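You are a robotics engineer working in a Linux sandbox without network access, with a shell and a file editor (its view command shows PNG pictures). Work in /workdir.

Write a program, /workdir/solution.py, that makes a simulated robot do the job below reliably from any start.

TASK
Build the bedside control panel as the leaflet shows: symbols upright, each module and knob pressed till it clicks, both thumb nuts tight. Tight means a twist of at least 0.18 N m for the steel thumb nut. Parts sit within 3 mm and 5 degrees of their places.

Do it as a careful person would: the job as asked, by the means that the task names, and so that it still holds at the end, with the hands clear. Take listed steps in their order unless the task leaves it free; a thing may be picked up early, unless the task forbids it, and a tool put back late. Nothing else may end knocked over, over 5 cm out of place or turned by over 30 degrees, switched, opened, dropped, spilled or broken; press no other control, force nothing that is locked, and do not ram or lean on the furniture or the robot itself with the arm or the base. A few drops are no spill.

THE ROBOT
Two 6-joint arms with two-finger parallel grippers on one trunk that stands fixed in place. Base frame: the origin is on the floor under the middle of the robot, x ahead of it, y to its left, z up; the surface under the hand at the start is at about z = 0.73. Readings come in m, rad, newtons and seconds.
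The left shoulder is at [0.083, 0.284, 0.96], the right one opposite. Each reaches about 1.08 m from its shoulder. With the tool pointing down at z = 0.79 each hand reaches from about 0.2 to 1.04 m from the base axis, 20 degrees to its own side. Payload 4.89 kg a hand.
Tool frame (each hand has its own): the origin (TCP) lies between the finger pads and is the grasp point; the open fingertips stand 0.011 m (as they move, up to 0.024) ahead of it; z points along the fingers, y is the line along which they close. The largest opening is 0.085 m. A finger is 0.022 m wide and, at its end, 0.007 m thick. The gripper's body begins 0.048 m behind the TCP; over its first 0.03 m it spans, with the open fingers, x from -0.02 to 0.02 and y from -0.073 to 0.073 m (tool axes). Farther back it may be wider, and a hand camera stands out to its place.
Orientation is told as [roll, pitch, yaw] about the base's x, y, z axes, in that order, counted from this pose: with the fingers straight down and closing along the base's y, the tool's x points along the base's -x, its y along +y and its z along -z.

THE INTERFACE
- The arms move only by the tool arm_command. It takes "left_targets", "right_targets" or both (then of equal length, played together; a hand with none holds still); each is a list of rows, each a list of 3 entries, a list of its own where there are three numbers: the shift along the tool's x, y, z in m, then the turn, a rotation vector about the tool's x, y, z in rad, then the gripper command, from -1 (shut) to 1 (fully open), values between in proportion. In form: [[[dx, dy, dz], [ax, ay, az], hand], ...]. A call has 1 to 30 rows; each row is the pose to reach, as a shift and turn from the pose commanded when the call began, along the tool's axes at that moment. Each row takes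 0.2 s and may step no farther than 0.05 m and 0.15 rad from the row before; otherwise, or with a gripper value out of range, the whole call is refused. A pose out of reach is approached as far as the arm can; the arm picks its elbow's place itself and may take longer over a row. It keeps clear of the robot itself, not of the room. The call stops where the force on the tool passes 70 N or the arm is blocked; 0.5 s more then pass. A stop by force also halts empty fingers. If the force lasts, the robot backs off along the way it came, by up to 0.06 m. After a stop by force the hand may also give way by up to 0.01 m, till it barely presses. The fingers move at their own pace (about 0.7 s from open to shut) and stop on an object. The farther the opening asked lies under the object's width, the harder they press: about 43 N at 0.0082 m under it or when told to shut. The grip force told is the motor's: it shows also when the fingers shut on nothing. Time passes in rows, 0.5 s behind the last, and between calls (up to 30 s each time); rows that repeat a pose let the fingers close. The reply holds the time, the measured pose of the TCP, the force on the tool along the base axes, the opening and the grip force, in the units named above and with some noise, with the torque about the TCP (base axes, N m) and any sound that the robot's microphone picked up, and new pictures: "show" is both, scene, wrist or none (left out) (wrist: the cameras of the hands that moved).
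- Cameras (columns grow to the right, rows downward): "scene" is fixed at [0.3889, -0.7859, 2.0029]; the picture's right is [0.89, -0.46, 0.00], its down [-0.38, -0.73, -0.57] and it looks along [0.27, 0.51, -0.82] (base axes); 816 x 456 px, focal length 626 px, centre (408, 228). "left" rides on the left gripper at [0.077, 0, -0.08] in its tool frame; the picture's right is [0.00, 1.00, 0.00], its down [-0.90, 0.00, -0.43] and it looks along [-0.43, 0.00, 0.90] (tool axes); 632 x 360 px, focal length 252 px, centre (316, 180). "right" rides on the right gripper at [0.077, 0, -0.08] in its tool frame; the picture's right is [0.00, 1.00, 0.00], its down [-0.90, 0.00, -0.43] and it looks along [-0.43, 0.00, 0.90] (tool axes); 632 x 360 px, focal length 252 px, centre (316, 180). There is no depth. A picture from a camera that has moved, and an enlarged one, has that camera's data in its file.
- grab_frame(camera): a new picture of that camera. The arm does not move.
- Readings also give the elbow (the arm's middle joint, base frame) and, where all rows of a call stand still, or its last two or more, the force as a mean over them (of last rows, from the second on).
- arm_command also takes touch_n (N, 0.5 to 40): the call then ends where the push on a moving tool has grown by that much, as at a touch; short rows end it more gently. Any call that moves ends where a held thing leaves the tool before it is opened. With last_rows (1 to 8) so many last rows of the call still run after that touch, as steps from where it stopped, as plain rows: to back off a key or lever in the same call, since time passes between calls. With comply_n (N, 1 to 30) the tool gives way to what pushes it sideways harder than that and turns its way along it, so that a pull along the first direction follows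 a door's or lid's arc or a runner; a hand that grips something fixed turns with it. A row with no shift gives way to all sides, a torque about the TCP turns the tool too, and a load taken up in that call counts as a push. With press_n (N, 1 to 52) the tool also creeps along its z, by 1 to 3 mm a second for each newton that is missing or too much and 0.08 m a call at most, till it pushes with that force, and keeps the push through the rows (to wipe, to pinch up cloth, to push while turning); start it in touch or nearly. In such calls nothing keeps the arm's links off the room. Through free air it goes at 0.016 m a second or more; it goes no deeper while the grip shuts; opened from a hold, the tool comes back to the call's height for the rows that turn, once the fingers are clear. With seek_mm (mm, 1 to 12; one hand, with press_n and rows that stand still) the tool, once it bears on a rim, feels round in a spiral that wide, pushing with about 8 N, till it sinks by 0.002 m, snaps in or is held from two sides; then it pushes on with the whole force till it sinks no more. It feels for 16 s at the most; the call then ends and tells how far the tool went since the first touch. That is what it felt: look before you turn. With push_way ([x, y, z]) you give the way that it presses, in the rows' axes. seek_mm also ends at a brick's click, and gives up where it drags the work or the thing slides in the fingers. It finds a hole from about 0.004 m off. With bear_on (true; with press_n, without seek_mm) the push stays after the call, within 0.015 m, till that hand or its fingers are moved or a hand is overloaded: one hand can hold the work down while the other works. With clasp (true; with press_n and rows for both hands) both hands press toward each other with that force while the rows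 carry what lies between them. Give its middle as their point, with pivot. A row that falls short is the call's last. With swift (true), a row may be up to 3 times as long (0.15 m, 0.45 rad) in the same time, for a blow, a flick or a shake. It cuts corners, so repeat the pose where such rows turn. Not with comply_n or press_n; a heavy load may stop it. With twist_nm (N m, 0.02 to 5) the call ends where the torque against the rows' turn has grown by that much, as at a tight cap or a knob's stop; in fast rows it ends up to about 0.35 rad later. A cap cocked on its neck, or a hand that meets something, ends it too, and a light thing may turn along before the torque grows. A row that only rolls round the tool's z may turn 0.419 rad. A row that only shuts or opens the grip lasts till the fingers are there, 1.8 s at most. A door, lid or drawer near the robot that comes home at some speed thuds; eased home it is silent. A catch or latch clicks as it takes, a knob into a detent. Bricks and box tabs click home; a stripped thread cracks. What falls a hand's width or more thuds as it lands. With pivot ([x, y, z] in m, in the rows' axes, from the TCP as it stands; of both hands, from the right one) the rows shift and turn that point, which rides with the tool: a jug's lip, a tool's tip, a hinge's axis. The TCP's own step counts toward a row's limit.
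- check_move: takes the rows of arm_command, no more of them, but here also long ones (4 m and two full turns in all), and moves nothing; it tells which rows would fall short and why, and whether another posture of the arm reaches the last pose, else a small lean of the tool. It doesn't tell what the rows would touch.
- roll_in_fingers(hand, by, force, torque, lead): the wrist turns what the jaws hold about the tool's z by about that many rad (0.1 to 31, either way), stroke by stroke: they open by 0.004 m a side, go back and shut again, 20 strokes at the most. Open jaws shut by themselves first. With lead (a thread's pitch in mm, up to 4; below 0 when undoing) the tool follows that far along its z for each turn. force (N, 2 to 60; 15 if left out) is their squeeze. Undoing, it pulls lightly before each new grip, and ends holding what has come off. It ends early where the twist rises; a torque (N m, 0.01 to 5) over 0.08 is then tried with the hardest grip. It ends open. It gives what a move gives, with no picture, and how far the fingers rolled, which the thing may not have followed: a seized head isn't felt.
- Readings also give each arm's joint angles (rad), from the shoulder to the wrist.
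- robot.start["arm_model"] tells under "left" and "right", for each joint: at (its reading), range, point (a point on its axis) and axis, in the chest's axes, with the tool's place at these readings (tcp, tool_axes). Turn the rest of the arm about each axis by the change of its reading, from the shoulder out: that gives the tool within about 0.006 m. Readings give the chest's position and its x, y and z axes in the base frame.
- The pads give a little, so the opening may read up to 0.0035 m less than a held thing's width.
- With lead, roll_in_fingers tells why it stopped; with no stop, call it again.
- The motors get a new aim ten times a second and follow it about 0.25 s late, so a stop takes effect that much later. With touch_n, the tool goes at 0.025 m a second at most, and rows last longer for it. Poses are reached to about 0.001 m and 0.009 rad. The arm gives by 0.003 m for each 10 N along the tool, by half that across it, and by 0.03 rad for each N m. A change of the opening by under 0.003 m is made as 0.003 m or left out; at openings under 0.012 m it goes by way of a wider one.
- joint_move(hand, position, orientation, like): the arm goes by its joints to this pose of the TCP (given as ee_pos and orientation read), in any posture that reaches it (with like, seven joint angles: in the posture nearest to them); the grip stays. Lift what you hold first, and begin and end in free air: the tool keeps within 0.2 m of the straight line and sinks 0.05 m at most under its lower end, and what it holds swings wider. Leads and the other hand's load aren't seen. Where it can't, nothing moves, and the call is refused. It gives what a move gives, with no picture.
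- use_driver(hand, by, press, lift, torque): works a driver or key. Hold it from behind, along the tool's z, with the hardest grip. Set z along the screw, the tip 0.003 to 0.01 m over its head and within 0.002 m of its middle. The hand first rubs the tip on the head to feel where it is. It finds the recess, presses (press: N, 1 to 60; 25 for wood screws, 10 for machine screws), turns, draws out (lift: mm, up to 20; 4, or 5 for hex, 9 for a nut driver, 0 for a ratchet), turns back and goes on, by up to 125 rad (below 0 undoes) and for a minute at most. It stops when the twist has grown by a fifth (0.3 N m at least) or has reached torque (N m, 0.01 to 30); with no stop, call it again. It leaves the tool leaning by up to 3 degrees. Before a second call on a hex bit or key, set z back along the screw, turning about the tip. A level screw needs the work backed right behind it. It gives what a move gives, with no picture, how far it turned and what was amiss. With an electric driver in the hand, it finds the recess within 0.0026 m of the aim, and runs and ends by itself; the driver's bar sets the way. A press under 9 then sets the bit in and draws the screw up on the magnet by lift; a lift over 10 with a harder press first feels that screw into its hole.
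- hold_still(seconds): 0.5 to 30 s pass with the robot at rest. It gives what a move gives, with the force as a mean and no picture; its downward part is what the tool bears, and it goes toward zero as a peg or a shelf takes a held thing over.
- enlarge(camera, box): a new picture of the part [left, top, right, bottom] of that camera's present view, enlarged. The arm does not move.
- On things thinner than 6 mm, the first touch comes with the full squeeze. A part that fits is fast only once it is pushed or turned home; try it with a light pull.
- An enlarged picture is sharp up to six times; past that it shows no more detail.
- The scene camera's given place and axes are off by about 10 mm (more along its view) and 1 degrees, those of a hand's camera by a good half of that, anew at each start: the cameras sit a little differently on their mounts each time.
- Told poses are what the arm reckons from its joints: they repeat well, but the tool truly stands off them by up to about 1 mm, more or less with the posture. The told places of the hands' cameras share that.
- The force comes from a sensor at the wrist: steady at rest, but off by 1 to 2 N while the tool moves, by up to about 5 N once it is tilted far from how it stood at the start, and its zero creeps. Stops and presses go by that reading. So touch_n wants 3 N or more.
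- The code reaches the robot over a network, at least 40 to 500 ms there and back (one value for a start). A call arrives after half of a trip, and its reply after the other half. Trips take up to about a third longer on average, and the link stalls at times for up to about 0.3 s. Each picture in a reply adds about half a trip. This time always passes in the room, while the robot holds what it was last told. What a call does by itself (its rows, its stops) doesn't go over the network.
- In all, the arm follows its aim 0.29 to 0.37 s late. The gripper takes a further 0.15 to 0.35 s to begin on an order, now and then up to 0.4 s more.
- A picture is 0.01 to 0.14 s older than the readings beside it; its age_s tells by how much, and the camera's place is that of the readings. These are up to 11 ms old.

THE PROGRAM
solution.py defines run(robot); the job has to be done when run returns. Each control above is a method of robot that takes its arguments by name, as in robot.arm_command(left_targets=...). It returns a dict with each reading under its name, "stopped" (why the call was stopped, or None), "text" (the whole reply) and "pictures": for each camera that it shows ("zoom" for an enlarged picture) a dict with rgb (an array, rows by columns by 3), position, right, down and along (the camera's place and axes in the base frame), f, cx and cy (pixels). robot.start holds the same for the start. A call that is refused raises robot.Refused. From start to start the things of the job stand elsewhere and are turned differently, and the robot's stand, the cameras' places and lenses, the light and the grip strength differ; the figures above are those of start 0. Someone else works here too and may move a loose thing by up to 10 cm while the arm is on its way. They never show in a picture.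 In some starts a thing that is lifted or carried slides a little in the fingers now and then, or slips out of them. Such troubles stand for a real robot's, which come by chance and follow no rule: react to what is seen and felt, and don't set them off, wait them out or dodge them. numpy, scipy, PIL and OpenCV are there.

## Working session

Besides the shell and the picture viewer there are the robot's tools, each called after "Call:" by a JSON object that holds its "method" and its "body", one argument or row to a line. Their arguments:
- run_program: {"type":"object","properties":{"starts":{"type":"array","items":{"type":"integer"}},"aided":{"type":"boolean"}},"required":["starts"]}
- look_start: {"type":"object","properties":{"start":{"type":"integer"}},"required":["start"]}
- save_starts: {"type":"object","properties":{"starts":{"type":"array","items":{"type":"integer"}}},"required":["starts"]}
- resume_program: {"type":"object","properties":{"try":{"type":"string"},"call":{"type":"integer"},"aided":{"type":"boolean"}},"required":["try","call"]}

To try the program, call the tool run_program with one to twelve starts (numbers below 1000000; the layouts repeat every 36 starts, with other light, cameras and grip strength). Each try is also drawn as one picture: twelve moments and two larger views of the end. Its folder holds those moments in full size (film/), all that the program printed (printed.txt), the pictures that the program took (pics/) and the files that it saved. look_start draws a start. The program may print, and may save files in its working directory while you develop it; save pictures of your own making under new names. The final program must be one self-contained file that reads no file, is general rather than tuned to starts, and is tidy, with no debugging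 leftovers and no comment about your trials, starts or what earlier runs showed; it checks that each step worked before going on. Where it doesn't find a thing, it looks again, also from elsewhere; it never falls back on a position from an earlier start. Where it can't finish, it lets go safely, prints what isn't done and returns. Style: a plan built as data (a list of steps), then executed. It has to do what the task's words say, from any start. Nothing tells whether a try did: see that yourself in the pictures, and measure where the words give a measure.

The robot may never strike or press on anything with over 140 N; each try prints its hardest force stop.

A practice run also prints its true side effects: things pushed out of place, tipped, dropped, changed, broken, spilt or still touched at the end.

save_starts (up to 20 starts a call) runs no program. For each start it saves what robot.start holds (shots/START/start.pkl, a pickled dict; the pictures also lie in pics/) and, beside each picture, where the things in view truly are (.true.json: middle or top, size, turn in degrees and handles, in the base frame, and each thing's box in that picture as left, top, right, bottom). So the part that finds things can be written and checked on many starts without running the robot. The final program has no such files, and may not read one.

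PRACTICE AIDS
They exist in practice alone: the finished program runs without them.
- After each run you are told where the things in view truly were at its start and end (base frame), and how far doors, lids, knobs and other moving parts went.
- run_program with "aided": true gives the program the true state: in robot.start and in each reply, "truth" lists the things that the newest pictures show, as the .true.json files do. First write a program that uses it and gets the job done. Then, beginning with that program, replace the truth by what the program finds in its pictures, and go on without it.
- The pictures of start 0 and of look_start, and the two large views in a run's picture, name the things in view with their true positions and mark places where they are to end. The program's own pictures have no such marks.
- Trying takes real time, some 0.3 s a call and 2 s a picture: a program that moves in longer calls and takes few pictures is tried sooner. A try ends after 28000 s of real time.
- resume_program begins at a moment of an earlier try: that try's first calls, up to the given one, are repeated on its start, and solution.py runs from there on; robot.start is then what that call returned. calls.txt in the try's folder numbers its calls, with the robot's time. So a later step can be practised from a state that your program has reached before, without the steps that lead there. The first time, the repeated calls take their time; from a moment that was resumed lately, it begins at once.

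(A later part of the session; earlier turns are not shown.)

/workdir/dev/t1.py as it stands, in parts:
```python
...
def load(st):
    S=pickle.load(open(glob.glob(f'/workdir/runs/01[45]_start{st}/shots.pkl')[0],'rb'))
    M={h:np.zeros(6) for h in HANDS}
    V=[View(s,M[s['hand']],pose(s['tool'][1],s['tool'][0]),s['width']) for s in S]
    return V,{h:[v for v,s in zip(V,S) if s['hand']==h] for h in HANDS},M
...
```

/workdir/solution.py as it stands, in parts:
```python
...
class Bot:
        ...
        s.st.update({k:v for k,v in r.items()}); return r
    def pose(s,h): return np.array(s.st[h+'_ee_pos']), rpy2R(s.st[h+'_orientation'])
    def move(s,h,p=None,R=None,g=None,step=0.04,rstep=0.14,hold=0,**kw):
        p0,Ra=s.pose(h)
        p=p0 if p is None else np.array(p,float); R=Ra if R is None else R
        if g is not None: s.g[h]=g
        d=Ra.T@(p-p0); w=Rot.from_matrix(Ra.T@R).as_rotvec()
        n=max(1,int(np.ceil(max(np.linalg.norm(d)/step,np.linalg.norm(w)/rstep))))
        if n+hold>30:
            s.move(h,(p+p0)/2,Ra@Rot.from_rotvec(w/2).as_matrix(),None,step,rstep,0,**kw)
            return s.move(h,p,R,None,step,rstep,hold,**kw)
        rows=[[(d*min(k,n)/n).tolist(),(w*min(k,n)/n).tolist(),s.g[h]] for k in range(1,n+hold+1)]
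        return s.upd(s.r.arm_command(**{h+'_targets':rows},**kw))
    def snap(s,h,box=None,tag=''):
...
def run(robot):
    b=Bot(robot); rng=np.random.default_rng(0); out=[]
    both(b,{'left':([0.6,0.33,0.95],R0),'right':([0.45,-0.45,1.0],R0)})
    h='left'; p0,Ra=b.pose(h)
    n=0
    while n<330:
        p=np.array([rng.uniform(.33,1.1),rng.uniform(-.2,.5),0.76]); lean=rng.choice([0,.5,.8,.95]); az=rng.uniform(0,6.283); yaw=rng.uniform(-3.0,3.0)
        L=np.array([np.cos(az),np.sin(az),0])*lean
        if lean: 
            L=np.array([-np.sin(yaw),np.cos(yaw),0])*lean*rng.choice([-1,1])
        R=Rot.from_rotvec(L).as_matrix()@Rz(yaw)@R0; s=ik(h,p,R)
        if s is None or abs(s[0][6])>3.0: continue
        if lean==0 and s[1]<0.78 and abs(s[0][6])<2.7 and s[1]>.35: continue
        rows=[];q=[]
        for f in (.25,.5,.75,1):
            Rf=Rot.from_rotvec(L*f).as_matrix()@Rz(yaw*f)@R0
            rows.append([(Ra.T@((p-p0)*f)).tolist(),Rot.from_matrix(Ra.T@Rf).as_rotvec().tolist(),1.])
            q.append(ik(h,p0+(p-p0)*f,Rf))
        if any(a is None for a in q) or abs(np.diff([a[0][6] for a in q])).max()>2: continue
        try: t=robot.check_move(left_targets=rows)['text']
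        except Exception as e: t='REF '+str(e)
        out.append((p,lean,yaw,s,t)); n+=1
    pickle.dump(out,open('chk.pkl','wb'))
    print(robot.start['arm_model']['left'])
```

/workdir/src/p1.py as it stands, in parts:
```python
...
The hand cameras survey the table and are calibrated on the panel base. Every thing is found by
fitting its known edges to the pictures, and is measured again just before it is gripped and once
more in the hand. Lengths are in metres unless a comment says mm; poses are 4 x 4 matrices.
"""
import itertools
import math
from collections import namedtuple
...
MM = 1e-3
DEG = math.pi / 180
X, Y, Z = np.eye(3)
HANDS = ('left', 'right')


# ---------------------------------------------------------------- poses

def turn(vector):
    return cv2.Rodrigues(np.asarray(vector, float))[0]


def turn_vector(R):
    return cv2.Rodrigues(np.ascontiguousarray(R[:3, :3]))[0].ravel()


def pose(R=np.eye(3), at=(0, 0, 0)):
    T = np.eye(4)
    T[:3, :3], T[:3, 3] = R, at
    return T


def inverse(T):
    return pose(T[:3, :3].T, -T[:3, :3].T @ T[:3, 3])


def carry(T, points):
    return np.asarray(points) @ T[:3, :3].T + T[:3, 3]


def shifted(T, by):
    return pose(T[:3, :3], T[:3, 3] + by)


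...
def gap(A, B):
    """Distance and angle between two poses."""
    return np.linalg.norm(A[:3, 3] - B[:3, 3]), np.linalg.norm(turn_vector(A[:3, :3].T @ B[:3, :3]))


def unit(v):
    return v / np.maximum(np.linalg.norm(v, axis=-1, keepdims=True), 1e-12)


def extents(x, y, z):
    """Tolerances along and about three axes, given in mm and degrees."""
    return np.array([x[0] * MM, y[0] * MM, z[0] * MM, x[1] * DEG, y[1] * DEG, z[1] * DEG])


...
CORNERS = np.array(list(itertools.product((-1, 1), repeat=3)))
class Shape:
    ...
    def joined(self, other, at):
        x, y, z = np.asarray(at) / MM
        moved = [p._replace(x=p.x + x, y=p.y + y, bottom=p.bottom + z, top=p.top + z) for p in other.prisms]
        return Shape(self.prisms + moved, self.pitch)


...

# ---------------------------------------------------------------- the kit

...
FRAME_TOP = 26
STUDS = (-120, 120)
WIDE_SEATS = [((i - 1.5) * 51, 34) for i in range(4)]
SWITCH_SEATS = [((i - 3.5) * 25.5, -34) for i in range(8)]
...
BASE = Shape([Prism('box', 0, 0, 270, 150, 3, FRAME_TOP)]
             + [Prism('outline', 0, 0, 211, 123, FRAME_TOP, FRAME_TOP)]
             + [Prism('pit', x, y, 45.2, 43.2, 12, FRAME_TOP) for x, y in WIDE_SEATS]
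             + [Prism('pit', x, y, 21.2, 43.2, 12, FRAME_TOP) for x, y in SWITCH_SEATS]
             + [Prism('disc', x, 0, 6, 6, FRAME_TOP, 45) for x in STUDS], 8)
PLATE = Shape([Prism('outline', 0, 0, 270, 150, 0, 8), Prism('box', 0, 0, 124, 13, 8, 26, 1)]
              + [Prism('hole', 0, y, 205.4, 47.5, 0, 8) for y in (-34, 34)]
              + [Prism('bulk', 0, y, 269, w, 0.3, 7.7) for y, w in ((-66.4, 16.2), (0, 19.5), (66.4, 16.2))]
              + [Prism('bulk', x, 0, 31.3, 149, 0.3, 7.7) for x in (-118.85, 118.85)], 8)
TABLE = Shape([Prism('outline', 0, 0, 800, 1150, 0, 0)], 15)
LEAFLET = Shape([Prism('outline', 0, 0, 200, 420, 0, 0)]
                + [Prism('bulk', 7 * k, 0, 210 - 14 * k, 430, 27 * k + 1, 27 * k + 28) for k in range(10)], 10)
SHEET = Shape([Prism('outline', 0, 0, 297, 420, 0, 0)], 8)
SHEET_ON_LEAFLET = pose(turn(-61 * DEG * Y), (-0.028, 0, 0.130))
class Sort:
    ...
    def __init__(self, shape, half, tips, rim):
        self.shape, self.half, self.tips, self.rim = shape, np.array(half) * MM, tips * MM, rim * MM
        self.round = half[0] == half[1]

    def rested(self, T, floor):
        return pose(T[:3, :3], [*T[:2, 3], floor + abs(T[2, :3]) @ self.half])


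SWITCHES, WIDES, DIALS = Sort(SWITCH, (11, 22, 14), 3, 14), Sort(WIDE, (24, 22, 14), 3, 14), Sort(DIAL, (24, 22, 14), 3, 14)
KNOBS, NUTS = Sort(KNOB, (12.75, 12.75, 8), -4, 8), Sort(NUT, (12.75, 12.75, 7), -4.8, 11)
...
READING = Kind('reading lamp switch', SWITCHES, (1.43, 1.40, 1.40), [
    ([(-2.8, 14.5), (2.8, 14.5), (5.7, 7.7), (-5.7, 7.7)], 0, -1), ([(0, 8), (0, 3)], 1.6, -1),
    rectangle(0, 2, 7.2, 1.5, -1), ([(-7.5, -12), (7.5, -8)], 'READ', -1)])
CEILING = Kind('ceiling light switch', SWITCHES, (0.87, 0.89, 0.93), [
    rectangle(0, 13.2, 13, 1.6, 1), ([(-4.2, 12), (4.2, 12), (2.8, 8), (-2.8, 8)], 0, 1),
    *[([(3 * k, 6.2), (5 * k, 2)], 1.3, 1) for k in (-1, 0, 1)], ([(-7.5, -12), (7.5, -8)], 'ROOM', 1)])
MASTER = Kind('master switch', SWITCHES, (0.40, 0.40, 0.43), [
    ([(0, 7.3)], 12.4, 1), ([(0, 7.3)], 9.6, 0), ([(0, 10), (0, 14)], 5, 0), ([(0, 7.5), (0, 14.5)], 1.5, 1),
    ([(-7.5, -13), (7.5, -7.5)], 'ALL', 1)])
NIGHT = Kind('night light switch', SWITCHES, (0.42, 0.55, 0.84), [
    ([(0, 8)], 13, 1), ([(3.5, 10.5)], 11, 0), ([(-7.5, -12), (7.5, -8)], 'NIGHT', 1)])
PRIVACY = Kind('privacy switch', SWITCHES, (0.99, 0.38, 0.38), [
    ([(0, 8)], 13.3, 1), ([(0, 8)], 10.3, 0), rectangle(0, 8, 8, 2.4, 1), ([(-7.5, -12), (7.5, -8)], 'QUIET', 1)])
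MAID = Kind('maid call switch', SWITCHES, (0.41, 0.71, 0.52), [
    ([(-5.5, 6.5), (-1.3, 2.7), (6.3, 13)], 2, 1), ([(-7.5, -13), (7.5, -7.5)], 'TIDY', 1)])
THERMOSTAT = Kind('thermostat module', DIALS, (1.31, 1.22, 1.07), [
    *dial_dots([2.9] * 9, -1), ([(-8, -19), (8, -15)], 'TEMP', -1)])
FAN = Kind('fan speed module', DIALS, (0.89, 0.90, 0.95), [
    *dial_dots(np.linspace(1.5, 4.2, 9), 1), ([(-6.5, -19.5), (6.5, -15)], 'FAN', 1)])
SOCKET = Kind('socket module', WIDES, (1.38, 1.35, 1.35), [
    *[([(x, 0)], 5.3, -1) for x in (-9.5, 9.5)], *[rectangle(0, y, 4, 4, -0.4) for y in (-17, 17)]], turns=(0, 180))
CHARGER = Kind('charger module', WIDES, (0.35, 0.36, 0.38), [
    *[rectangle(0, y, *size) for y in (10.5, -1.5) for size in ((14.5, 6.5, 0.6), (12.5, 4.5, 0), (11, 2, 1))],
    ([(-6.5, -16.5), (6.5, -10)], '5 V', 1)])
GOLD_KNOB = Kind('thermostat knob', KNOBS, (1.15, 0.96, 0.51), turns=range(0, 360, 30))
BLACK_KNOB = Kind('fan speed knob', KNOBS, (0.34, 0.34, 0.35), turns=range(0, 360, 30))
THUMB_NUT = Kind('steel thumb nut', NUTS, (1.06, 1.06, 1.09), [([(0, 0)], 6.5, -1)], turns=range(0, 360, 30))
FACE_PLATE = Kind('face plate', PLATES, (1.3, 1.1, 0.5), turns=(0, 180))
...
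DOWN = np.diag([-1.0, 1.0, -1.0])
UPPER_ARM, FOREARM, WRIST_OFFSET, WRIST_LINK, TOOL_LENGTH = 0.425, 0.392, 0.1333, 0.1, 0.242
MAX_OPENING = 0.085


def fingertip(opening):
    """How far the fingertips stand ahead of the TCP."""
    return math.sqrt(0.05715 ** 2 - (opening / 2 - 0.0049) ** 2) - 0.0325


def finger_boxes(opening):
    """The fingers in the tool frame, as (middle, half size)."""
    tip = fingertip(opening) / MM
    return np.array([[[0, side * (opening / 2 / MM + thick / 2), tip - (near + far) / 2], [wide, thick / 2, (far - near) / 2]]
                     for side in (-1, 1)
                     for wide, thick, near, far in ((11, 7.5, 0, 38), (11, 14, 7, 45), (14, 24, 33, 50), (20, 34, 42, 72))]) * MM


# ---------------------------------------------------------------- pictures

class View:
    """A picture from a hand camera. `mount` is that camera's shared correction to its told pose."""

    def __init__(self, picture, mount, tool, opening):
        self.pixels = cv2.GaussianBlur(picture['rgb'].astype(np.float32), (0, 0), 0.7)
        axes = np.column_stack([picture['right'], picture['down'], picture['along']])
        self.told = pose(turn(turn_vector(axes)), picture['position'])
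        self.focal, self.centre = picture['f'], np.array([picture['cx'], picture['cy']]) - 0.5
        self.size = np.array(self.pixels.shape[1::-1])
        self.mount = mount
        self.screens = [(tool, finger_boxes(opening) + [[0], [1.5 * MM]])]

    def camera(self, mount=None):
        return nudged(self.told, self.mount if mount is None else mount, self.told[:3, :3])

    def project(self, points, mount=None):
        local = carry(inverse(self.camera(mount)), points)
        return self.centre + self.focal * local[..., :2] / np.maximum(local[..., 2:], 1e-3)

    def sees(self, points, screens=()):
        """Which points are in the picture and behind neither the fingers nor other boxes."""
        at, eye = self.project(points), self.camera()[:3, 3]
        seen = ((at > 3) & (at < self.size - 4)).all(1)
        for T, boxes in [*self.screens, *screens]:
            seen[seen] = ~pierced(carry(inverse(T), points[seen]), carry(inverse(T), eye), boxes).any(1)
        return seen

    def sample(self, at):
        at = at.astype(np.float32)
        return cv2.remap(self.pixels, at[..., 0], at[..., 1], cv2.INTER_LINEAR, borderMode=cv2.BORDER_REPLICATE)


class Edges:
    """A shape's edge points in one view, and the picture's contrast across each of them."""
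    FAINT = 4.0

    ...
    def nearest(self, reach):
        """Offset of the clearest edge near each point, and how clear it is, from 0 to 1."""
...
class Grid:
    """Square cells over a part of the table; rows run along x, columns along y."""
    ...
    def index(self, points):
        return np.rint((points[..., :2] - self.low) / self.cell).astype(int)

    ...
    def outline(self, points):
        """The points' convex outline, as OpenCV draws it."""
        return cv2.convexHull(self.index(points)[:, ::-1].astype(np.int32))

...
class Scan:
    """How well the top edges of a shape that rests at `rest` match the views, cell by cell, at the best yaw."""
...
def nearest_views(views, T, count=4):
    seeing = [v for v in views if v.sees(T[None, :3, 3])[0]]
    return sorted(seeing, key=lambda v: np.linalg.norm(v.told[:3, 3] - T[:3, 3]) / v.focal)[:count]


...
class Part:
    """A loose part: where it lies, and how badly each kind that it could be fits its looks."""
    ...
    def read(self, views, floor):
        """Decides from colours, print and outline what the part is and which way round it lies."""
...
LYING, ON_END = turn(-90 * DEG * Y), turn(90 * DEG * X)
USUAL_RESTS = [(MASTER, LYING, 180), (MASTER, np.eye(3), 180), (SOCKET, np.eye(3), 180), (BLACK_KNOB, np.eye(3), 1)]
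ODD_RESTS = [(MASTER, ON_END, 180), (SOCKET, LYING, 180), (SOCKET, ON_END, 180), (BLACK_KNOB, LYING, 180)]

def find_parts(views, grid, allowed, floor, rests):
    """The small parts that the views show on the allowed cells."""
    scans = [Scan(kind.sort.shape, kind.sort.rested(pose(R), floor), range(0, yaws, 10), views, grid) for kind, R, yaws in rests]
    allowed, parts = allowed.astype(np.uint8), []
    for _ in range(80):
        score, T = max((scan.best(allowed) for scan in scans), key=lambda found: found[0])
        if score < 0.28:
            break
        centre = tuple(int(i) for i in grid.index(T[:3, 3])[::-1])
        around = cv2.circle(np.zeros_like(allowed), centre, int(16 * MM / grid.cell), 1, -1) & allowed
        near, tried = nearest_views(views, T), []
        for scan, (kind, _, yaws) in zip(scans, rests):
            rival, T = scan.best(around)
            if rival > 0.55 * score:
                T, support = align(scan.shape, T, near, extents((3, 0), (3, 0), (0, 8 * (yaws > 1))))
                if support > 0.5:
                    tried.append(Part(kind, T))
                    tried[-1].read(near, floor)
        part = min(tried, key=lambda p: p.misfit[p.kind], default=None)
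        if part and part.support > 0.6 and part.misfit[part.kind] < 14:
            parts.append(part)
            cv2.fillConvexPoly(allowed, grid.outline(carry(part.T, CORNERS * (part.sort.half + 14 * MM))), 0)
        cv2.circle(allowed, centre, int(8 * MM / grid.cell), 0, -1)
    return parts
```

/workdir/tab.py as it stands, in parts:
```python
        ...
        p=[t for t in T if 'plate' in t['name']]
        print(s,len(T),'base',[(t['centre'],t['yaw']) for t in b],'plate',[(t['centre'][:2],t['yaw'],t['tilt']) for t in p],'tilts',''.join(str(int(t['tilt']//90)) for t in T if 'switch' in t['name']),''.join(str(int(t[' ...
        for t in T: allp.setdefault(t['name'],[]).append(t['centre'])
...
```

```bash
cd /workdir; python3 - <<'EOF'
s=open('src/p1.py').read()
a=s.index("USUAL_RESTS ="); b=s.index("def find_parts(")
s=s[:a]+'''RESTS = [(MASTER, LYING, 180), (MASTER, np.eye(3), 180), (MASTER, ON_END, 180), (SOCKET, np.eye(3), 180),
         (SOCKET, LYING, 180), (SOCKET, ON_END, 180), (BLACK_KNOB, np.eye(3), 1), (BLACK_KNOB, LYING, 180)]


'''+s[b:]
s=s.replace("def find_parts(views, grid, allowed, floor, rests):","def find_parts(views, grid, allowed, floor):").replace("yaws in rests]","yaws in RESTS]").replace("zip(scans, rests)","zip(scans, RESTS)")
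s=s.replace("import itertools\n","import functools\nimport itertools\n")
s=s.replace('''    def __init__(self, picture, mount, tool, opening):''','''    def __init__(self, picture, mount, screens):''').replace("self.screens = [(tool, finger_boxes(opening) + [[0], [1.5 * MM]])]","self.screens = screens")
s=s.replace('''"""A picture from a hand camera. `mount` is that camera's shared correction to its told pose."""''','''"""A picture from a hand camera. `mount` is that camera's shared correction to its told pose;
    `screens` are the posed boxes that ride in front of it."""''')
s=s.replace('''                     for wide, thick, near, far in ((11, 7.5, 0, 38), (11, 14, 7, 45), (14, 24, 33, 50), (20, 34, 42, 72))]) * MM
''','''                     for wide, thick, near, far in ((11, 7.5, 0, 38), (11, 14, 7, 45), (14, 24, 33, 50), (20, 34, 42, 72))]) * MM


def skin(boxes, spacing):
    """Points all over the boxes' faces."""
    points = []
    for middle, half in boxes:
        lattice = np.array(list(itertools.product(*(np.linspace(-1, 1, int(2 * h / spacing) + 2) for h in half))))
        points.append(middle + half * lattice[abs(lattice).max(1) == 1])
    return np.vstack(points)


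@functools.lru_cache(maxsize=None)
def hand_points(opening_mm):
    body = np.array([[[0, 0, -74], [22, 46, 26]], [[0, 0, -150], [39, 39, 50]],
                     [[-43, 0, -100], [15, 20, 22]], [[65, 0, -98], [36, 16, 20]]]) * MM
    fingers = finger_boxes(opening_mm * MM)
    return np.vstack([skin(fingers[[0, 1, 4, 5]], 6 * MM), skin(fingers[[2, 3, 6, 7]], 9 * MM), skin(body, 12 * MM)])


def lean_and_yaw(R):
    """A tool orientation as a lean (a level rotation vector) after a yaw."""
    axis = np.cross(-Z, R[:, 2])
    lean = unit(axis) * math.atan2(np.linalg.norm(axis), -R[2, 2])
    level = turn(-lean) @ R @ DOWN
    return lean, math.atan2(level[1, 0], level[0, 0])


def glide(start, goal, long_way):
    """Close-set tool poses from start to goal; seen from above, the wrist goes straight."""
    (lean0, yaw0), (lean1, yaw1) = lean_and_yaw(start[:3, :3]), lean_and_yaw(goal[:3, :3])
    spin = math.remainder(yaw1 - yaw0, 2 * math.pi)
    spin -= math.copysign(2 * math.pi, spin) * long_way
    count = int(max(gap(start, goal)[0] / 0.012, (abs(spin) + np.linalg.norm(lean1 - lean0)) / 0.033)) + 2
    poses = []
    for f in np.linspace(0, 1, count)[1:]:
        R = turn(lean0 + f * (lean1 - lean0)) @ turn((yaw0 + f * spin) * Z) @ DOWN
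        between = start + f * (goal - start)
        poses.append(pose(R, between[:3, 3] + TOOL_LENGTH * (R[:, 2] - between[:3, 2]) * [1, 1, 0]))
    return poses
''')
s=s.replace("MAX_OPENING = 0.085\n","MAX_OPENING = 0.085\nCAMERA_AT, CAMERA_LOOKS, CAMERA_TILT = np.array([0.077, 0, -0.08]), np.array([-0.4305, 0, 0.9025]), 25.5\n")
open('src/p1.py','w').write(s)
EOF
cat > src/p2.py <<'EOF'


# ---------------------------------------------------------------- the arms

class Trouble(Exception):
    """Something went otherwise than planned; things `near` that point may have moved."""

    def __init__(self, what, near=None):
        super().__init__(what)
        self.near = None if near is None else np.array(near[:3, 3])


Posture = namedtuple('Posture', 'stretch roll bulk')


class Arm:
    """One arm: its readings, its reach, and its moves and pictures."""
    MAX_STRETCH, MAX_ROLL = 0.808, 2.95
    BALL = np.vstack([np.eye(3), -np.eye(3), unit(CORNERS)])

    def __init__(self, robot, side):
        self.robot, self.side = robot, side
        self.sign = 1 if side == 'right' else -1
        self.root = np.add(robot.start['chest position'], robot.start['arm_model'][side]['point'][0])
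        self.rest = pose(DOWN, (0.45, -0.42 * self.sign, 1.0))
        self.mount, self.floor, self.opening = np.zeros(6), TABLE_HEIGHT, MAX_OPENING
        self.load, self.load_pose, self.load_width = None, None, None
        self._note(robot.start)

    def _note(self, reply):
        roll, pitch, yaw = reply[self.side + '_orientation']
        self.T = pose(turn(yaw * Z) @ turn(pitch * Y) @ turn(roll * X) @ DOWN, reply[self.side + '_ee_pos'])
        self.width, self.twist = reply[self.side + '_width'], reply[self.side + '_torque'][2]
        self.stopped, self.heard = reply.get('stopped'), str(reply.get('heard') or '')

    def posture(self, T):
        """The arm with its tool at T, or None where that is out of reach."""
        along = T[:3, 2]
        wrist = T[:3, 3] - TOOL_LENGTH * along - self.root
        radius = math.hypot(wrist[0], wrist[1])
        if radius < 0.2:
            return None
        pan = math.atan2(wrist[1], wrist[0]) - self.sign * math.asin(WRIST_OFFSET / radius)
        ahead, aside = np.array([math.cos(pan), math.sin(pan), 0]), np.array([-math.sin(pan), math.cos(pan), 0])
        link = unit(np.cross(along, aside))
        knee = wrist - WRIST_LINK * link
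        stretch = math.hypot(knee @ ahead, knee[2])
        roll = self.sign * math.atan2(np.cross(T[:3, 0], link) @ along, -link @ T[:3, 0])
        if not 0.24 < stretch < self.MAX_STRETCH or abs(roll) > self.MAX_ROLL or abs(pan) > 1.05 or abs(along @ aside) > 0.9:
            return None
        forearm_end = knee - self.sign * WRIST_OFFSET * aside
        joints = np.array([wrist, (wrist + knee) / 2, knee, (knee + forearm_end) / 2, forearm_end]) + self.root
        return Posture(stretch, roll, (joints[:, None] + 0.06 * self.BALL).reshape(-1, 3))

    def points(self, opening=None):
        """The hand and its load, in the tool frame."""
        hand = hand_points(round((self.load_width if self.load else opening or self.opening) / MM))
        return np.vstack([hand, carry(self.load_pose, self.load.sort.skin)]) if self.load else hand

    def aloft(self, T, points=None):
        """T, raised until hand and load clear all the low things on the table."""
        lowest = ((self.points() if points is None else points) @ T[2, :3]).min() + T[2, 3]
        return shifted(T, Z * max(0, self.floor + TRAVEL_HEIGHT - lowest))

    def command(self, rows, **options):
        grip = float(np.clip(2 * self.opening / MAX_OPENING - 1, -1, 1))
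        rows = [[[float(v) for v in shift], [float(v) for v in spin], grip] for shift, spin in rows]
        try:
            self._note(self.robot.arm_command(**{self.side + '_targets': rows}, **options))
        except self.robot.Refused as refusal:
            raise Trouble(f'a move was refused ({refusal})')
        if self.load and self.width < self.load_width - 4 * MM:
            name, self.load = self.load.kind.name, None
            raise Trouble(f'the {name} slipped out of the fingers', self.T)

    def row(self, T):
        relative = inverse(self.T) @ T
        return relative[:3, 3], turn_vector(relative)

    def follow(self, poses):
        """Moves through close-set poses in free air, as fast as the rows allow."""
        poses = list(poses)
        goal = poses[-1]
        while poses:
            rows, last = [], (np.zeros(3), np.zeros(3))
            while poses and len(rows) < 28 and np.linalg.norm(last[1]) < 2.8:
                row = self.row(poses.pop(0))
                while poses:
                    farther = self.row(poses[0])
                    if np.linalg.norm(farther[0] - last[0]) > 0.048 or np.linalg.norm(farther[1] - last[1]) > 0.145:
                        break
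                    row, _ = farther, poses.pop(0)
                rows.append(last := row)
            self.command(rows + [last] * (not poses))
            if self.stopped:
                raise Trouble(f'the {self.side} arm was stopped ({self.stopped})', self.T)
        distance, angle = gap(self.T, goal)
        if distance > 0.015 or angle > 0.08:
            raise Trouble(f'the {self.side} arm fell short')

    def go(self, T):
        self.follow(glide(self.T, T, False))

    def lift(self):
        """Straight up to the travelling height."""
        above = self.aloft(self.T)
        if above[2, 3] > self.T[2, 3] + 3 * MM:
            self.go(above)

    def lower(self, T, touch):
        """Sideways to above T, then down to it unless it touches before; returns how far above T it ends."""
        drop = max(self.T[2, 3] - T[2, 3], MM)
        slow = min(drop, 10 * MM)
        heights = [*np.linspace(drop, slow, min(18, int((drop - slow) / 0.005) + 1)), *np.linspace(slow, 0, 8)[1:], 0]
        self.command([self.row(shifted(T, Z * h)) for h in heights], touch_n=touch)
        return self.T[2, 3] - T[2, 3]

    def press(self, force, seek=None):
        """Pushes straight down; tells whether something clicked."""
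        options = {'seek_mm': seek} if seek else {}
        self.command([(np.zeros(3), np.zeros(3))] * (3 if seek else 10), press_n=force,
                     push_way=(-self.T[2, :3]).tolist(), **options)
        return 'snap' in self.heard or 'click' in self.heard

    def set_opening(self, opening):
        self.opening = opening
        self.command([(np.zeros(3), np.zeros(3))])

    def let_go(self):
        part, self.load = self.load, None
        part.T = self.T @ self.load_pose
        self.set_opening(self.load_width + 8 * MM)
        return part

    def look(self, at=None, zoom=1):
        """A new picture, if asked enlarged around a point."""
        if zoom == 1:
            picture = self.robot.grab_frame(camera=self.side)['pictures'][self.side]
        else:
            whole = self.robot.start['pictures'][self.side]
            size = np.array(whole['rgb'].shape[1::-1])
            ray = carry(inverse(self.T), at) - CAMERA_AT
            pixel = size / 2 + whole['f'] * np.array([ray[1], ray @ np.cross(CAMERA_LOOKS, Y)]) / (ray @ CAMERA_LOOKS)
            corner = np.clip(pixel - size / zoom / 2, 0, size - size / zoom)
            picture = self.robot.enlarge(camera=self.side, box=[*corner.tolist(), *(corner + size / zoom).tolist()])['pictures']['zoom']
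        return View(picture, self.mount, [(self.T, finger_boxes(max(self.width, 0)) + [[0], [1.5 * MM]])])

    def load_screen(self):
        return [(self.T @ self.load_pose, self.load.shape.boxes + [[0], [1.5 * MM]])] if self.load else []


# ---------------------------------------------------------------- the room

class Room:
    """What is known to stand on the table."""

    def __init__(self):
        self.floor = TABLE_HEIGHT
        self.table = self.leaflet = self.base = None
        self.panel = BASE
        self.loose, self.fitted = [], []

    def seat(self, step, yaw=0):
        return self.base @ pose(turn(yaw * DEG * Z), step.seat)

    def fit(self, step):
        if step.kind.sort.rim == SWITCHES.rim:
            self.panel = self.panel.joined(step.kind.sort.shape, step.seat)
        else:
            self.fitted.append(step)

    def things(self, without=()):
        """Shapes and poses of all that stands here, but for the parts and shapes in `without`."""
        found = [(LEAFLET, self.leaflet), (self.panel, self.base)]
        found += [(step.kind.sort.shape, self.seat(step)) for step in self.fitted]
        found += [(part.shape, part.T) for part in self.loose if part not in without]
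        return [(shape, T) for shape, T in found if T is not None and shape not in without]

    def screens(self, around, without=()):
        return [(T, shape.boxes) for shape, T in self.things(without)
                if shape is not LEAFLET and gap(T, around)[0] < 0.25]

    def on_table(self, points, margin):
        return (abs(carry(inverse(self.table), points)[..., :2]) < np.array([0.4, 0.575]) - margin).all(-1)


class Relief:
    """The room as a height map, to tell where an arm has room."""
    GRID = Grid((-0.1, -0.9), (1.5, 0.9), 2 * MM)

    def __init__(self, room, without=()):
        self.heights = np.zeros(self.GRID.shape, np.float32)
        boxes = [carry(T, corners) for shape, T in room.things(without) for corners in shape.corners()]
        if room.table is not None:
            boxes.append(carry(room.table, [0, 0.875, 0] + CORNERS * [0.9, 0.19, 2]))  # the wall at the table's left
        for corners in sorted(boxes, key=lambda c: c[:, 2].max()):
            cv2.fillConvexPoly(self.heights, self.GRID.outline(corners), float(corners[:, 2].max() - room.floor))
        self.tight = cv2.dilate(self.heights, cv2.getStructuringElement(cv2.MORPH_ELLIPSE, (5, 5))) + 0.5 * MM
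        self.ample = cv2.dilate(self.tight, cv2.getStructuringElement(cv2.MORPH_ELLIPSE, (9, 9)))
        self.ample[self.ample > 2 * MM] += 4 * MM

    def cells(self, points):
        return tuple(np.clip(self.GRID.index(points), 0, np.array(self.GRID.shape) - 1).T)

    def strain(self, arm, T, points):
        """How awkward this tool pose is; infinite where it is out of reach or meets something."""
        posture = arm.posture(T)
        if posture is None:
            return math.inf
        points = np.vstack([carry(T, points), posture.bulk])
        cells, heights = self.cells(points), points[:, 2] - arm.floor
        other_hand = arm.rest[:3, 3] * [1, -1, 1]
        beside = (np.linalg.norm(points[:, :2] - other_hand[:2], axis=1) < 0.13) & (points[:, 2] > other_hand[2] - 0.05)
        if (heights < self.tight[cells]).any() or beside.any():
            return math.inf
        return (1.5 * (heights < self.ample[cells]).any() + 30 * max(0, posture.stretch - 0.77)
                + 2 * max(0, abs(posture.roll) - 2.6))

    def strain_down(self, arm, T, points):
        """The same for a pose that is reached straight from above."""
        strain = self.strain(arm, T, points)
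        return strain if strain < math.inf and arm.posture(arm.aloft(T, points)) else math.inf

    def clearance(self, points):
        return cv2.distanceTransform((self.heights < 2 * MM).astype(np.uint8), cv2.DIST_L2, 3)[self.cells(points)] * self.GRID.cell

    def route(self, arm, goal, points):
        """Close-set poses from the arm's pose to the goal, clear of everything; None if none is found."""
        def leg(start, end):
            for long_way in (False, True):
                poses = [arm.aloft(T, points) for T in glide(start, end, long_way)]
                if all(self.strain(arm, T, points) < math.inf for T in poses[2:]):
                    return poses
            return None

        poses = leg(arm.T, goal)
        middle = (arm.T[:3, 3] + goal[:3, 3]) / 2
        for x, yaw in itertools.product((0.12, 0.25), (0, 90, -90, 150, -150)):
            if poses:
                break
            via = pose(turn(yaw * DEG * Z) @ DOWN, (max(middle[0] - x, 0.48), np.clip(middle[1], -0.35, 0.3), arm.floor + 0.15))
            first = leg(arm.T, via)
            second = first and leg(via, goal)
            poses = second and first + second
        return poses


# ---------------------------------------------------------------- grips

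# `hold` is the tool's pose in the part's frame; `up` is the part's axis that is to point up afterwards.
Grip = namedtuple('Grip', 'cost arm hold width up')
SPARE_OPENING = 10 * MM


def tool_hold(tips, along, closing, width):
    return pose(np.column_stack([np.cross(closing, along), closing, along]), tips - fingertip(width) * along)


def upright_holds(part):
    """The ways to hold an upright part for fitting it."""
    sort = part.sort
    width = 2 * sort.half[1]
    return [(tool_hold(sort.tips * Z, -Z, turn(yaw * DEG * Z) @ Y, width), width)
            for yaw in range(0, 360, 20 if sort.round else 180)]


def carrying_holds(part):
    """The ways to hold a small part so that it can be set down again, as it lies or tipped by a quarter turn."""
    half, up = part.sort.half, np.rint(part.T[2, :3])
    closings = [sign * axis for axis in np.eye(3) if not axis @ up for sign in (1, -1)]
    if part.sort.round and up[2]:
        closings = [turn(yaw * DEG * Z) @ Y for yaw in range(0, 360, 30)]
    for closing, lean in itertools.product(closings, np.arange(-60, 61, 7.5)):
        along = turn(lean * DEG * closing) @ -up
        width = 2 * (half[1] if part.sort.round and not closing[2] else abs(closing) @ half)
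        for new_up in (up, np.cross(closing, up), np.cross(up, closing)):
            if along @ new_up < -0.49 and not (part.sort.round and up[2] > 0 and new_up[2] < 0.5):
                finger = 11 * MM * np.cross(closing, along)
                depth = min((np.linalg.norm(half * u) - abs(finger @ u) - 3 * MM) / -(along @ u) for u in (up, new_up))
                if depth > -4 * MM:
                    yield tool_hold(min(depth, 6 * MM) * along, along, closing, width), width, new_up


def effort(arm, T):
    distance, angle = gap(arm.T, T)
    return 0.3 * distance + 0.15 * angle


def resting_poses(sort, up, at, floor):
    """A part's poses at this spot with that axis up."""
    level = unit(np.cross(up, Z if abs(up[2]) < 0.5 else X))
    R = np.array([level, np.cross(up, level), up])
    return [sort.rested(pose(turn(yaw * DEG * Z) @ R, at), floor) for yaw in range(0, 360, 20)]


# ---------------------------------------------------------------- the work

Step = namedtuple('Step', 'action kind seat')


class Worker:
    ATTEMPTS = 12

    def __init__(self, robot):
        self.robot, self.room = robot, Room()
        self.arms = [Arm(robot, side) for side in HANDS]
        self.todo = []

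    # ---- moving

    def use(self, arm):
        """Clears the way for this arm by resting the other one."""
        other = next(a for a in self.arms if a is not arm)
        if gap(other.T, other.rest)[0] > 0.03:
            self.travel(other, other.rest, rest_other=False)

    def travel(self, arm, goal, opening=None, rest_other=True):
        """Goes to the goal, or to the travelling height above it."""
        if rest_other:
            self.use(arm)
        arm.lift()
        points = np.vstack([arm.points(), arm.points(opening)])
        poses = Relief(self.room).route(arm, arm.aloft(goal, arm.points(opening)), points)
        if not poses:
            raise Trouble(f'no clear way for the {arm.side} arm')
        arm.opening = opening or arm.opening
        arm.follow(poses)

    # ---- looking

    def look_from(self, arm, T):
        """A view from T, drawn back toward the robot as far as the reach needs."""
        relief = Relief(self.room)
        for back in np.arange(0, 0.2, 0.02):
            if relief.strain(arm, shifted(T, -X * back), arm.points(MAX_OPENING)) < 1:
                self.travel(arm, shifted(T, -X * back), MAX_OPENING)
                return [arm.look()]
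        return []

    def look_around(self, arm, target, tilts, distance):
        """Views of a point at about these tilts from the vertical, from sides as different as can be reached."""
        relief, taken, views = Relief(self.room), [], []
        opening = None if arm.load else MAX_OPENING
        for wanted in tilts:
            options = []
            for yaw, tilt, away in itertools.product(range(0, 360, 20), range(0, 61, 12), (distance, distance + 0.07)):
                R = turn(yaw * DEG * Z) @ turn((CAMERA_TILT - tilt) * DEG * Y) @ DOWN
                T = arm.aloft(pose(R, target - R @ (away * CAMERA_LOOKS + CAMERA_AT)))
                novelty = min([gap(T, other)[1] for other in taken] + [1.6])
                cost = abs(tilt - wanted) / 20 + 10 * (away - distance) - 1.5 * novelty + effort(arm, T)
                options.append((cost + relief.strain(arm, T, arm.points(opening)), T))
            cost, T = min(options, key=lambda option: option[0])
            if cost < math.inf:
                self.travel(arm, T, opening)
                taken.append(T)
                views.append(arm.look())
                views[-1].screens += arm.load_screen()
        return views

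    def sweep(self, arm, rows):
        """Views of this arm's side of the table, row by row: (x, lean in degrees)."""
        columns = [0.37, 0.1] if arm.side == 'left' else [-0.4, -0.1]
        return [view for i, (x, lean) in enumerate(rows) for y in columns[::(-1) ** i]
                for view in self.look_from(arm, pose(turn(lean * DEG * Y) @ DOWN, (x, y, 1.0)))]

    def sweep_table(self, arm):
        near = self.room.table[0, 3] - 0.4
        return self.sweep(arm, [(max(near + 0.17, 0.42), 0), (near + 0.34, -5), (near + 0.49, -14)])

    def locate(self, shape, views, yaws, cell, allowed=lambda points: True):
        """The best match of a big flat shape anywhere ahead of the robot."""
        grid = Grid((0.15, -0.75), (1.35, 0.7), cell)
        scan = Scan(shape, pose(at=Z * self.room.floor), yaws, views, grid)
        return scan.best(allowed(grid.points(self.room.floor)))[1]

    def find_base(self, views):
        room = self.room
        T = self.locate(room.panel, views, range(0, 360, 3), 3 * MM, lambda points: room.on_table(points, 0.06))
        found = [align(room.panel, T @ flip, nearest_views(views, T), extents((8, 0), (8, 0), (0, 3)), extents((0, 0.02), (0, 0.02), (3, 0)))
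                 for flip in Part.FLIPS[:2]]
        T, support = max(found, key=lambda f: f[1])
        if support < 0.4:
            raise Trouble('the base is not to be seen')
        room.base = T

    def find_leaflet(self, views):
        room = self.room
        behind = lambda points: (abs(carry(inverse(room.table), points)[..., :2] - [0.28, 0]) < [0.08, 0.25]).all(-1)
        T = self.locate(LEAFLET, views, np.arange(-15, 16, 1.5), 4 * MM, behind)
        T, _ = align(SHEET, T @ SHEET_ON_LEAFLET, views, extents((20, 0), (60, 0), (0, 4)), extents((0, 0.1), (0, 0.1), (1, 0)))
        room.leaflet = T @ inverse(SHEET_ON_LEAFLET)

    def find_plate(self, views):
        room = self.room
        clear = lambda points: room.on_table(points, 0.04) & (np.linalg.norm(points - room.base[:3, 3], axis=-1) > 0.14)
        T = self.locate(PLATE, views, range(0, 180, 2), 3 * MM, clear)
        T, support = align(PLATE, T, nearest_views(views, T), extents((6, 0), (6, 0), (0, 2)), extents((0, 0.02), (0, 0.02), (1, 0)))
        if support > 0.6:
            room.loose.append(Part(FACE_PLATE, T))

    def take_stock(self, views, around=None):
        """Drops the known parts that these views don't bear out, and adds those that are new."""
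        room = self.room
        for part in list(room.loose):
            near = nearest_views(views, part.T)
            if near and (around is None or np.linalg.norm(part.T[:2, 3] - around[:2]) < 0.15 + part.sort.half[0]):
                T, support = align(part.shape, part.T, near, extents((4, 0), (4, 0), (0, 0 if part.sort.round else 6)),
                                   extents((0, 0.02), (0, 0.02), (0.5, 0.02)), screens=room.screens(part.T, [part]))
                part.T = T
                if support < 0.62:
                    room.loose.remove(part)
        wanted = [step.kind for step in self.todo]
        if FACE_PLATE in wanted and not any(p.kind is FACE_PLATE for p in room.loose + [a.load for a in self.arms if a.load]):
            self.find_plate(views)
        middle, half = (room.table[:2, 3], [0.4, 0.575]) if around is None else (around[:2], 0.17)
        grid = Grid(middle - half, middle + half, 1.8 * MM)
        points = grid.points(room.floor)
        allowed = room.on_table(points, 0.012) & (Relief(room).clearance(points).T > 9 * MM)
        for shape, T in room.things():
            if shape is PLATE:
                allowed &= (abs(carry(inverse(T), points)[..., :2]) > [0.14, 0.08]).any(-1)
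        room.loose += find_parts(views, grid, allowed, room.floor)

    def survey(self):
        """Finds table, leaflet and base, calibrates both cameras on the base, and finds the parts."""
        room, (left, right) = self.room, self.arms
        views = {arm: self.sweep(arm, [(0.46, CAMERA_TILT)]) for arm in (left, right)}
        room.table = self.locate(TABLE, views[left] + views[right], range(-6, 7), 5 * MM)
        for arm in (right, left):
            views[arm] += self.sweep_table(arm)
        self.find_leaflet(views[left] + views[right])
        self.find_base(views[right])
        for arm in (left, right):
            close = self.look_around(arm, room.base[:3, 3] + FRAME_TOP * MM * Z, (24, 0, 48, 0, 48), 0.22)
            T, support = calibrate(room.panel, room.base, close)
            if support < 0.75:
                raise Trouble(f'the {arm.side} camera could not be calibrated on the base')
            room.base, arm.floor = T, T[2, 3]
            views[arm] += close
        room.floor = (left.floor + right.floor) / 2
        views = views[left] + views[right]
        room.table = self.locate(TABLE, views, range(-6, 7), 4 * MM)
        self.find_leaflet(views)
        self.take_stock(views)

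    def search_table(self):
        self.take_stock([view for arm in self.arms for view in self.sweep_table(arm)])

    def look_again(self, arm, point):
        point = np.array([*point[:2], self.room.floor])
        self.take_stock(self.look_around(arm, point, (12, 24, 12), 0.3), point)

    def find(self, kind):
        """The loose part that is to serve as this kind; all kinds still to fit share out the parts by their looks."""
        wanted = [step.kind for step in self.todo if step.kind]
        for searched in (False, True):
            loose = self.room.loose
            misfits = np.array([[part.misfit.get(k, 1e3) for k in wanted] for part in loose]).reshape(-1, len(wanted))
            mine = [loose[i] for i, j in zip(*linear_sum_assignment(np.minimum(misfits, 20))) if wanted[j] is kind and misfits[i, j] < 20]
            if mine:
                return min(mine, key=lambda part: min(effort(arm, part.T) for arm in self.arms) - 2 * part.T[2, 2])
            if not searched:
                self.search_table()
        raise Trouble(f'the {kind.name} is not to be seen')

    def inspect(self, arm, part):
        """Measures and reads a part from just above; tells whether it lies as was thought."""
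        before, kind = part.T, part.kind
        small = kind is not FACE_PLATE
        view = arm.look(part.T[:3, 3], 2 if small else 1)
        view.screens += self.room.screens(part.T, [part])
        spin = 0 if part.sort.round and abs(part.T[2, 2]) > 0.5 else 10 if small else 3
        part.T, part.support = align(part.shape, part.sort.rested(part.T, arm.floor), [view], extents((7, 0), (7, 0), (0, spin)),
                                     extents((0, 0.02), (0, 0.02), (0.3, 0.02)))
        if small and part.support > 0.45:
            part.read([view], arm.floor)
        if part.support < 0.6:
            self.room.loose.remove(part)
            raise Trouble(f'the {kind.name} is no longer where it was', before)
        distance, angle = gap(before, part.T)
        return part.kind is kind and distance < 6 * MM and angle < 8 * DEG

    def measure_load(self, arm):
        """Measures how the load sits in the fingers; it can have slid or swung between the pads."""
        part, T = arm.load, arm.T @ arm.load_pose
        view = arm.look(T[:3, 3], 1 if part.kind is FACE_PLATE else 2.2)
        slack = extents((0, 0.4), (0.3, 0), (0, 0.02 if part.sort.round else 0.6))
        for reach, swing in ((3, 4), (10, 15), (14, 35)):
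            found, support = align(part.shape, T, [view], extents((reach, 0), (0, swing), (reach, 0)), slack, arm.T[:3, :3])
            if support > 0.6:
                arm.load_pose = inverse(arm.T) @ found
                return
        raise Trouble(f'the {part.kind.name} is not to be made out in the fingers')

    def measure_base(self, arm):
        """Measures the base from above a seat; tells whether it stands as was thought."""
        room, before = self.room, self.room.base
        view = arm.look()
        view.screens += arm.load_screen() + room.screens(room.base, [room.panel])
        T, support = align(room.panel, pose(before[:3, :3], [*before[:2, 3], arm.floor]), [view], extents((6, 0), (6, 0), (0, 3)),
                           extents((0, 0.02), (0, 0.02), (0.3, 0)))
        if support > 0.6:
            room.base = T
        else:
            self.find_base(self.look_around(arm, before[:3, 3], (12, 24), 0.33))
        return support > 0.6 and gap(before, T)[0] < 6 * MM

    # ---- choosing grips and spots

    def seat_relief(self):
        return Relief(self.room, [self.room.panel])

    def best_seat(self, arm, step, relief, hold, points):
        """The least awkward of the step's like seats for this hold, and its cost."""
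        seats = [self.room.seat(step, yaw) for yaw in step.kind.turns]
        costs = [relief.strain_down(arm, T @ hold, points) + effort(arm, T @ hold) / 10 for T in seats]
        return min(costs), step.kind.turns[int(np.argmin(costs))]

    def fitters(self, step):
        """The arms that can reach this step's seat."""
        relief = self.seat_relief()
        return [arm for arm in self.arms if any(self.best_seat(arm, step, relief, hold, arm.points(width))[0] < math.inf
                                                for hold, width in upright_holds(Part(step.kind, None))[:2])]

    def grip_to_fit(self, part, step):
        """The best grip that takes the part straight to its seat, if there is one."""
        if part.T[2, 2] < 0.9:
            return None
        here, there = Relief(self.room, [part]), self.seat_relief()
        grips = []
        for arm, (hold, width) in itertools.product(self.arms, upright_holds(part)):
            points = arm.points(width + SPARE_OPENING)
            cost = here.strain_down(arm, part.T @ hold, points) + effort(arm, part.T @ hold)
            if cost < math.inf:
                grips.append(Grip(cost + self.best_seat(arm, step, there, hold, points)[0], arm, hold, width, Z))
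        return min((g for g in grips if g.cost < math.inf), key=lambda g: g.cost, default=None)

    def grips_to_carry(self, part, without=()):
        relief, grips = Relief(self.room, [part, *without]), []
        holds = [(hold, width, Z) for hold, width in upright_holds(part)] if part.kind is FACE_PLATE else list(carrying_holds(part))
        for arm, (hold, width, up) in itertools.product(self.arms, holds):
            T = part.T @ hold
            cost = relief.strain_down(arm, T, arm.points(width + SPARE_OPENING)) + effort(arm, T)
            leans = (1 + T[2, 2]) ** 2 + (1 + hold[:3, 2] @ up) ** 2
            cost += 6 * (1 - up[2]) + 4 * leans + 0.5 * (abs(hold[1, 1]) < 0.5 and not part.sort.round)
            if cost < math.inf:
                grips.append(Grip(cost, arm, hold, width, up))
        return sorted(grips, key=lambda g: g.cost)

    def free_spot(self, part, grip, takers, keep_clear):
        """A pose on open table in which the grip can leave the part for one of `takers` to pick up; or None."""
        room, arm = self.room, grip.arm
        relief = Relief(room, [part])
        spots = Grid((0.3, -0.55), (1.0, 0.5), 0.025).points(room.floor).reshape(-1, 3)
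        spots = spots[room.on_table(spots, 0.07) & keep_clear(spots)]
        room_around = relief.clearance(spots) - np.linalg.norm(part.sort.half[:2]) * (1.15 if part.kind is FACE_PLATE else 1)
        reach = {a: abs(np.linalg.norm(spots[:, :2] - a.root[:2], axis=1) - 0.62) for a in self.arms}
        awkward = np.min([reach[a] + 0.05 * (a is not arm) for a in takers], 0)
        costs = (30 * np.maximum(0, 0.08 - room_around) + 10 * np.maximum(0, awkward - 0.17) + 10 * np.maximum(0, reach[arm] - 0.2)
                 + np.linalg.norm(spots - room.base[:3, 3], axis=1) + 0.5 * np.linalg.norm(spots - arm.T[:3, 3], axis=1))
        costs[(room_around < 0.02) | (np.min([reach[a] for a in takers], 0) > 0.26)] = math.inf
        points, best = hand_points(round((grip.width + SPARE_OPENING) / MM)), (math.inf, None)
        for i in np.argsort(costs)[:60]:
            if costs[i] >= best[0] - 0.2:
                break
            for T in resting_poses(part.sort, grip.up, spots[i], arm.floor):
                tool = T @ grip.hold
                cost = costs[i] + relief.strain_down(arm, tool, points) + 0.15 * gap(tool, part.T @ grip.hold)[1]
                if cost < best[0]:
                    best = cost, T
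        return best[1]

    # ---- handling

    def pick(self, part, choose):
        """Picks the part up with the grip that `choose` gives once the part is seen to lie as thought.
        Returns that grip, or None when `choose` gives none."""
        for _ in range(4):
            kind, grip = part.kind, choose()
            if grip is None:
                return None
            arm = grip.arm
            self.travel(arm, part.T @ grip.hold, grip.width + SPARE_OPENING)
            as_thought = self.inspect(arm, part)
            if part.kind is not kind:
                return None
            if as_thought and Relief(self.room, [part]).strain(arm, part.T @ grip.hold, arm.points()) < math.inf:
                break
        else:
            raise Trouble(f'the {part.kind.name} keeps showing differently', part.T)
        short = arm.lower(part.T @ grip.hold, 6)
        if arm.stopped and short > 3 * MM:
            raise Trouble(f'the fingers met something at the {part.kind.name}', part.T)
        if arm.stopped:
            arm.go(shifted(arm.T, 2 * MM * Z))
        arm.set_opening(0)
        if abs(arm.width - grip.width) > 3 * MM:
            arm.set_opening(grip.width + SPARE_OPENING)
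            raise Trouble(f'the fingers missed the {part.kind.name}', part.T)
        self.room.loose.remove(part)
        arm.load, arm.load_pose, arm.load_width = part, inverse(grip.hold), grip.width
        arm.lift()
        return grip

    def set_down(self, arm, T):
        self.travel(arm, T @ inverse(arm.load_pose))
        try:
            self.measure_load(arm)
        except Trouble:
            pass  # the touch tells the height, and the part is looked at again before it is next gripped
        goal = T @ inverse(arm.load_pose)
        if arm.lower(shifted(goal, -4 * MM * Z), 4) > 14 * MM:
            raise Trouble(f'something is in the way under the {arm.load.kind.name}', T)
        part = arm.let_go()
        part.T = part.sort.rested(pose(T[:3, :3], part.T[:3, 3]), arm.floor)
        self.room.loose.append(part)
        arm.lift()

    def shift(self, part, takers, keep_clear=lambda points: True, depth=0):
        """Moves a part to open table, tipping it toward upright; or moves a neighbour that is in the way of that."""
        spots = []

        def choose():
            for grip in self.grips_to_carry(part)[:25]:
                spots.append(self.free_spot(part, grip, takers, keep_clear))
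                if spots[-1] is not None:
                    return grip
            return None

        kind, grip = part.kind, self.pick(part, choose)
        if grip:
            return self.set_down(grip.arm, spots[-1])
        if part.kind is not kind:
            return None
        neighbours = sorted((p for p in self.room.loose if p is not part), key=lambda p: gap(p.T, part.T)[0])[:6]
        for count in (1, 2, 3) if depth < 2 else ():
            for blockers in itertools.combinations(neighbours, count):
                if self.grips_to_carry(part, blockers):
                    away = lambda points: keep_clear(points) & (np.linalg.norm(points - part.T[:3, 3], axis=1) > 0.2)
                    return self.shift(blockers[0], self.arms, away, depth + 1)
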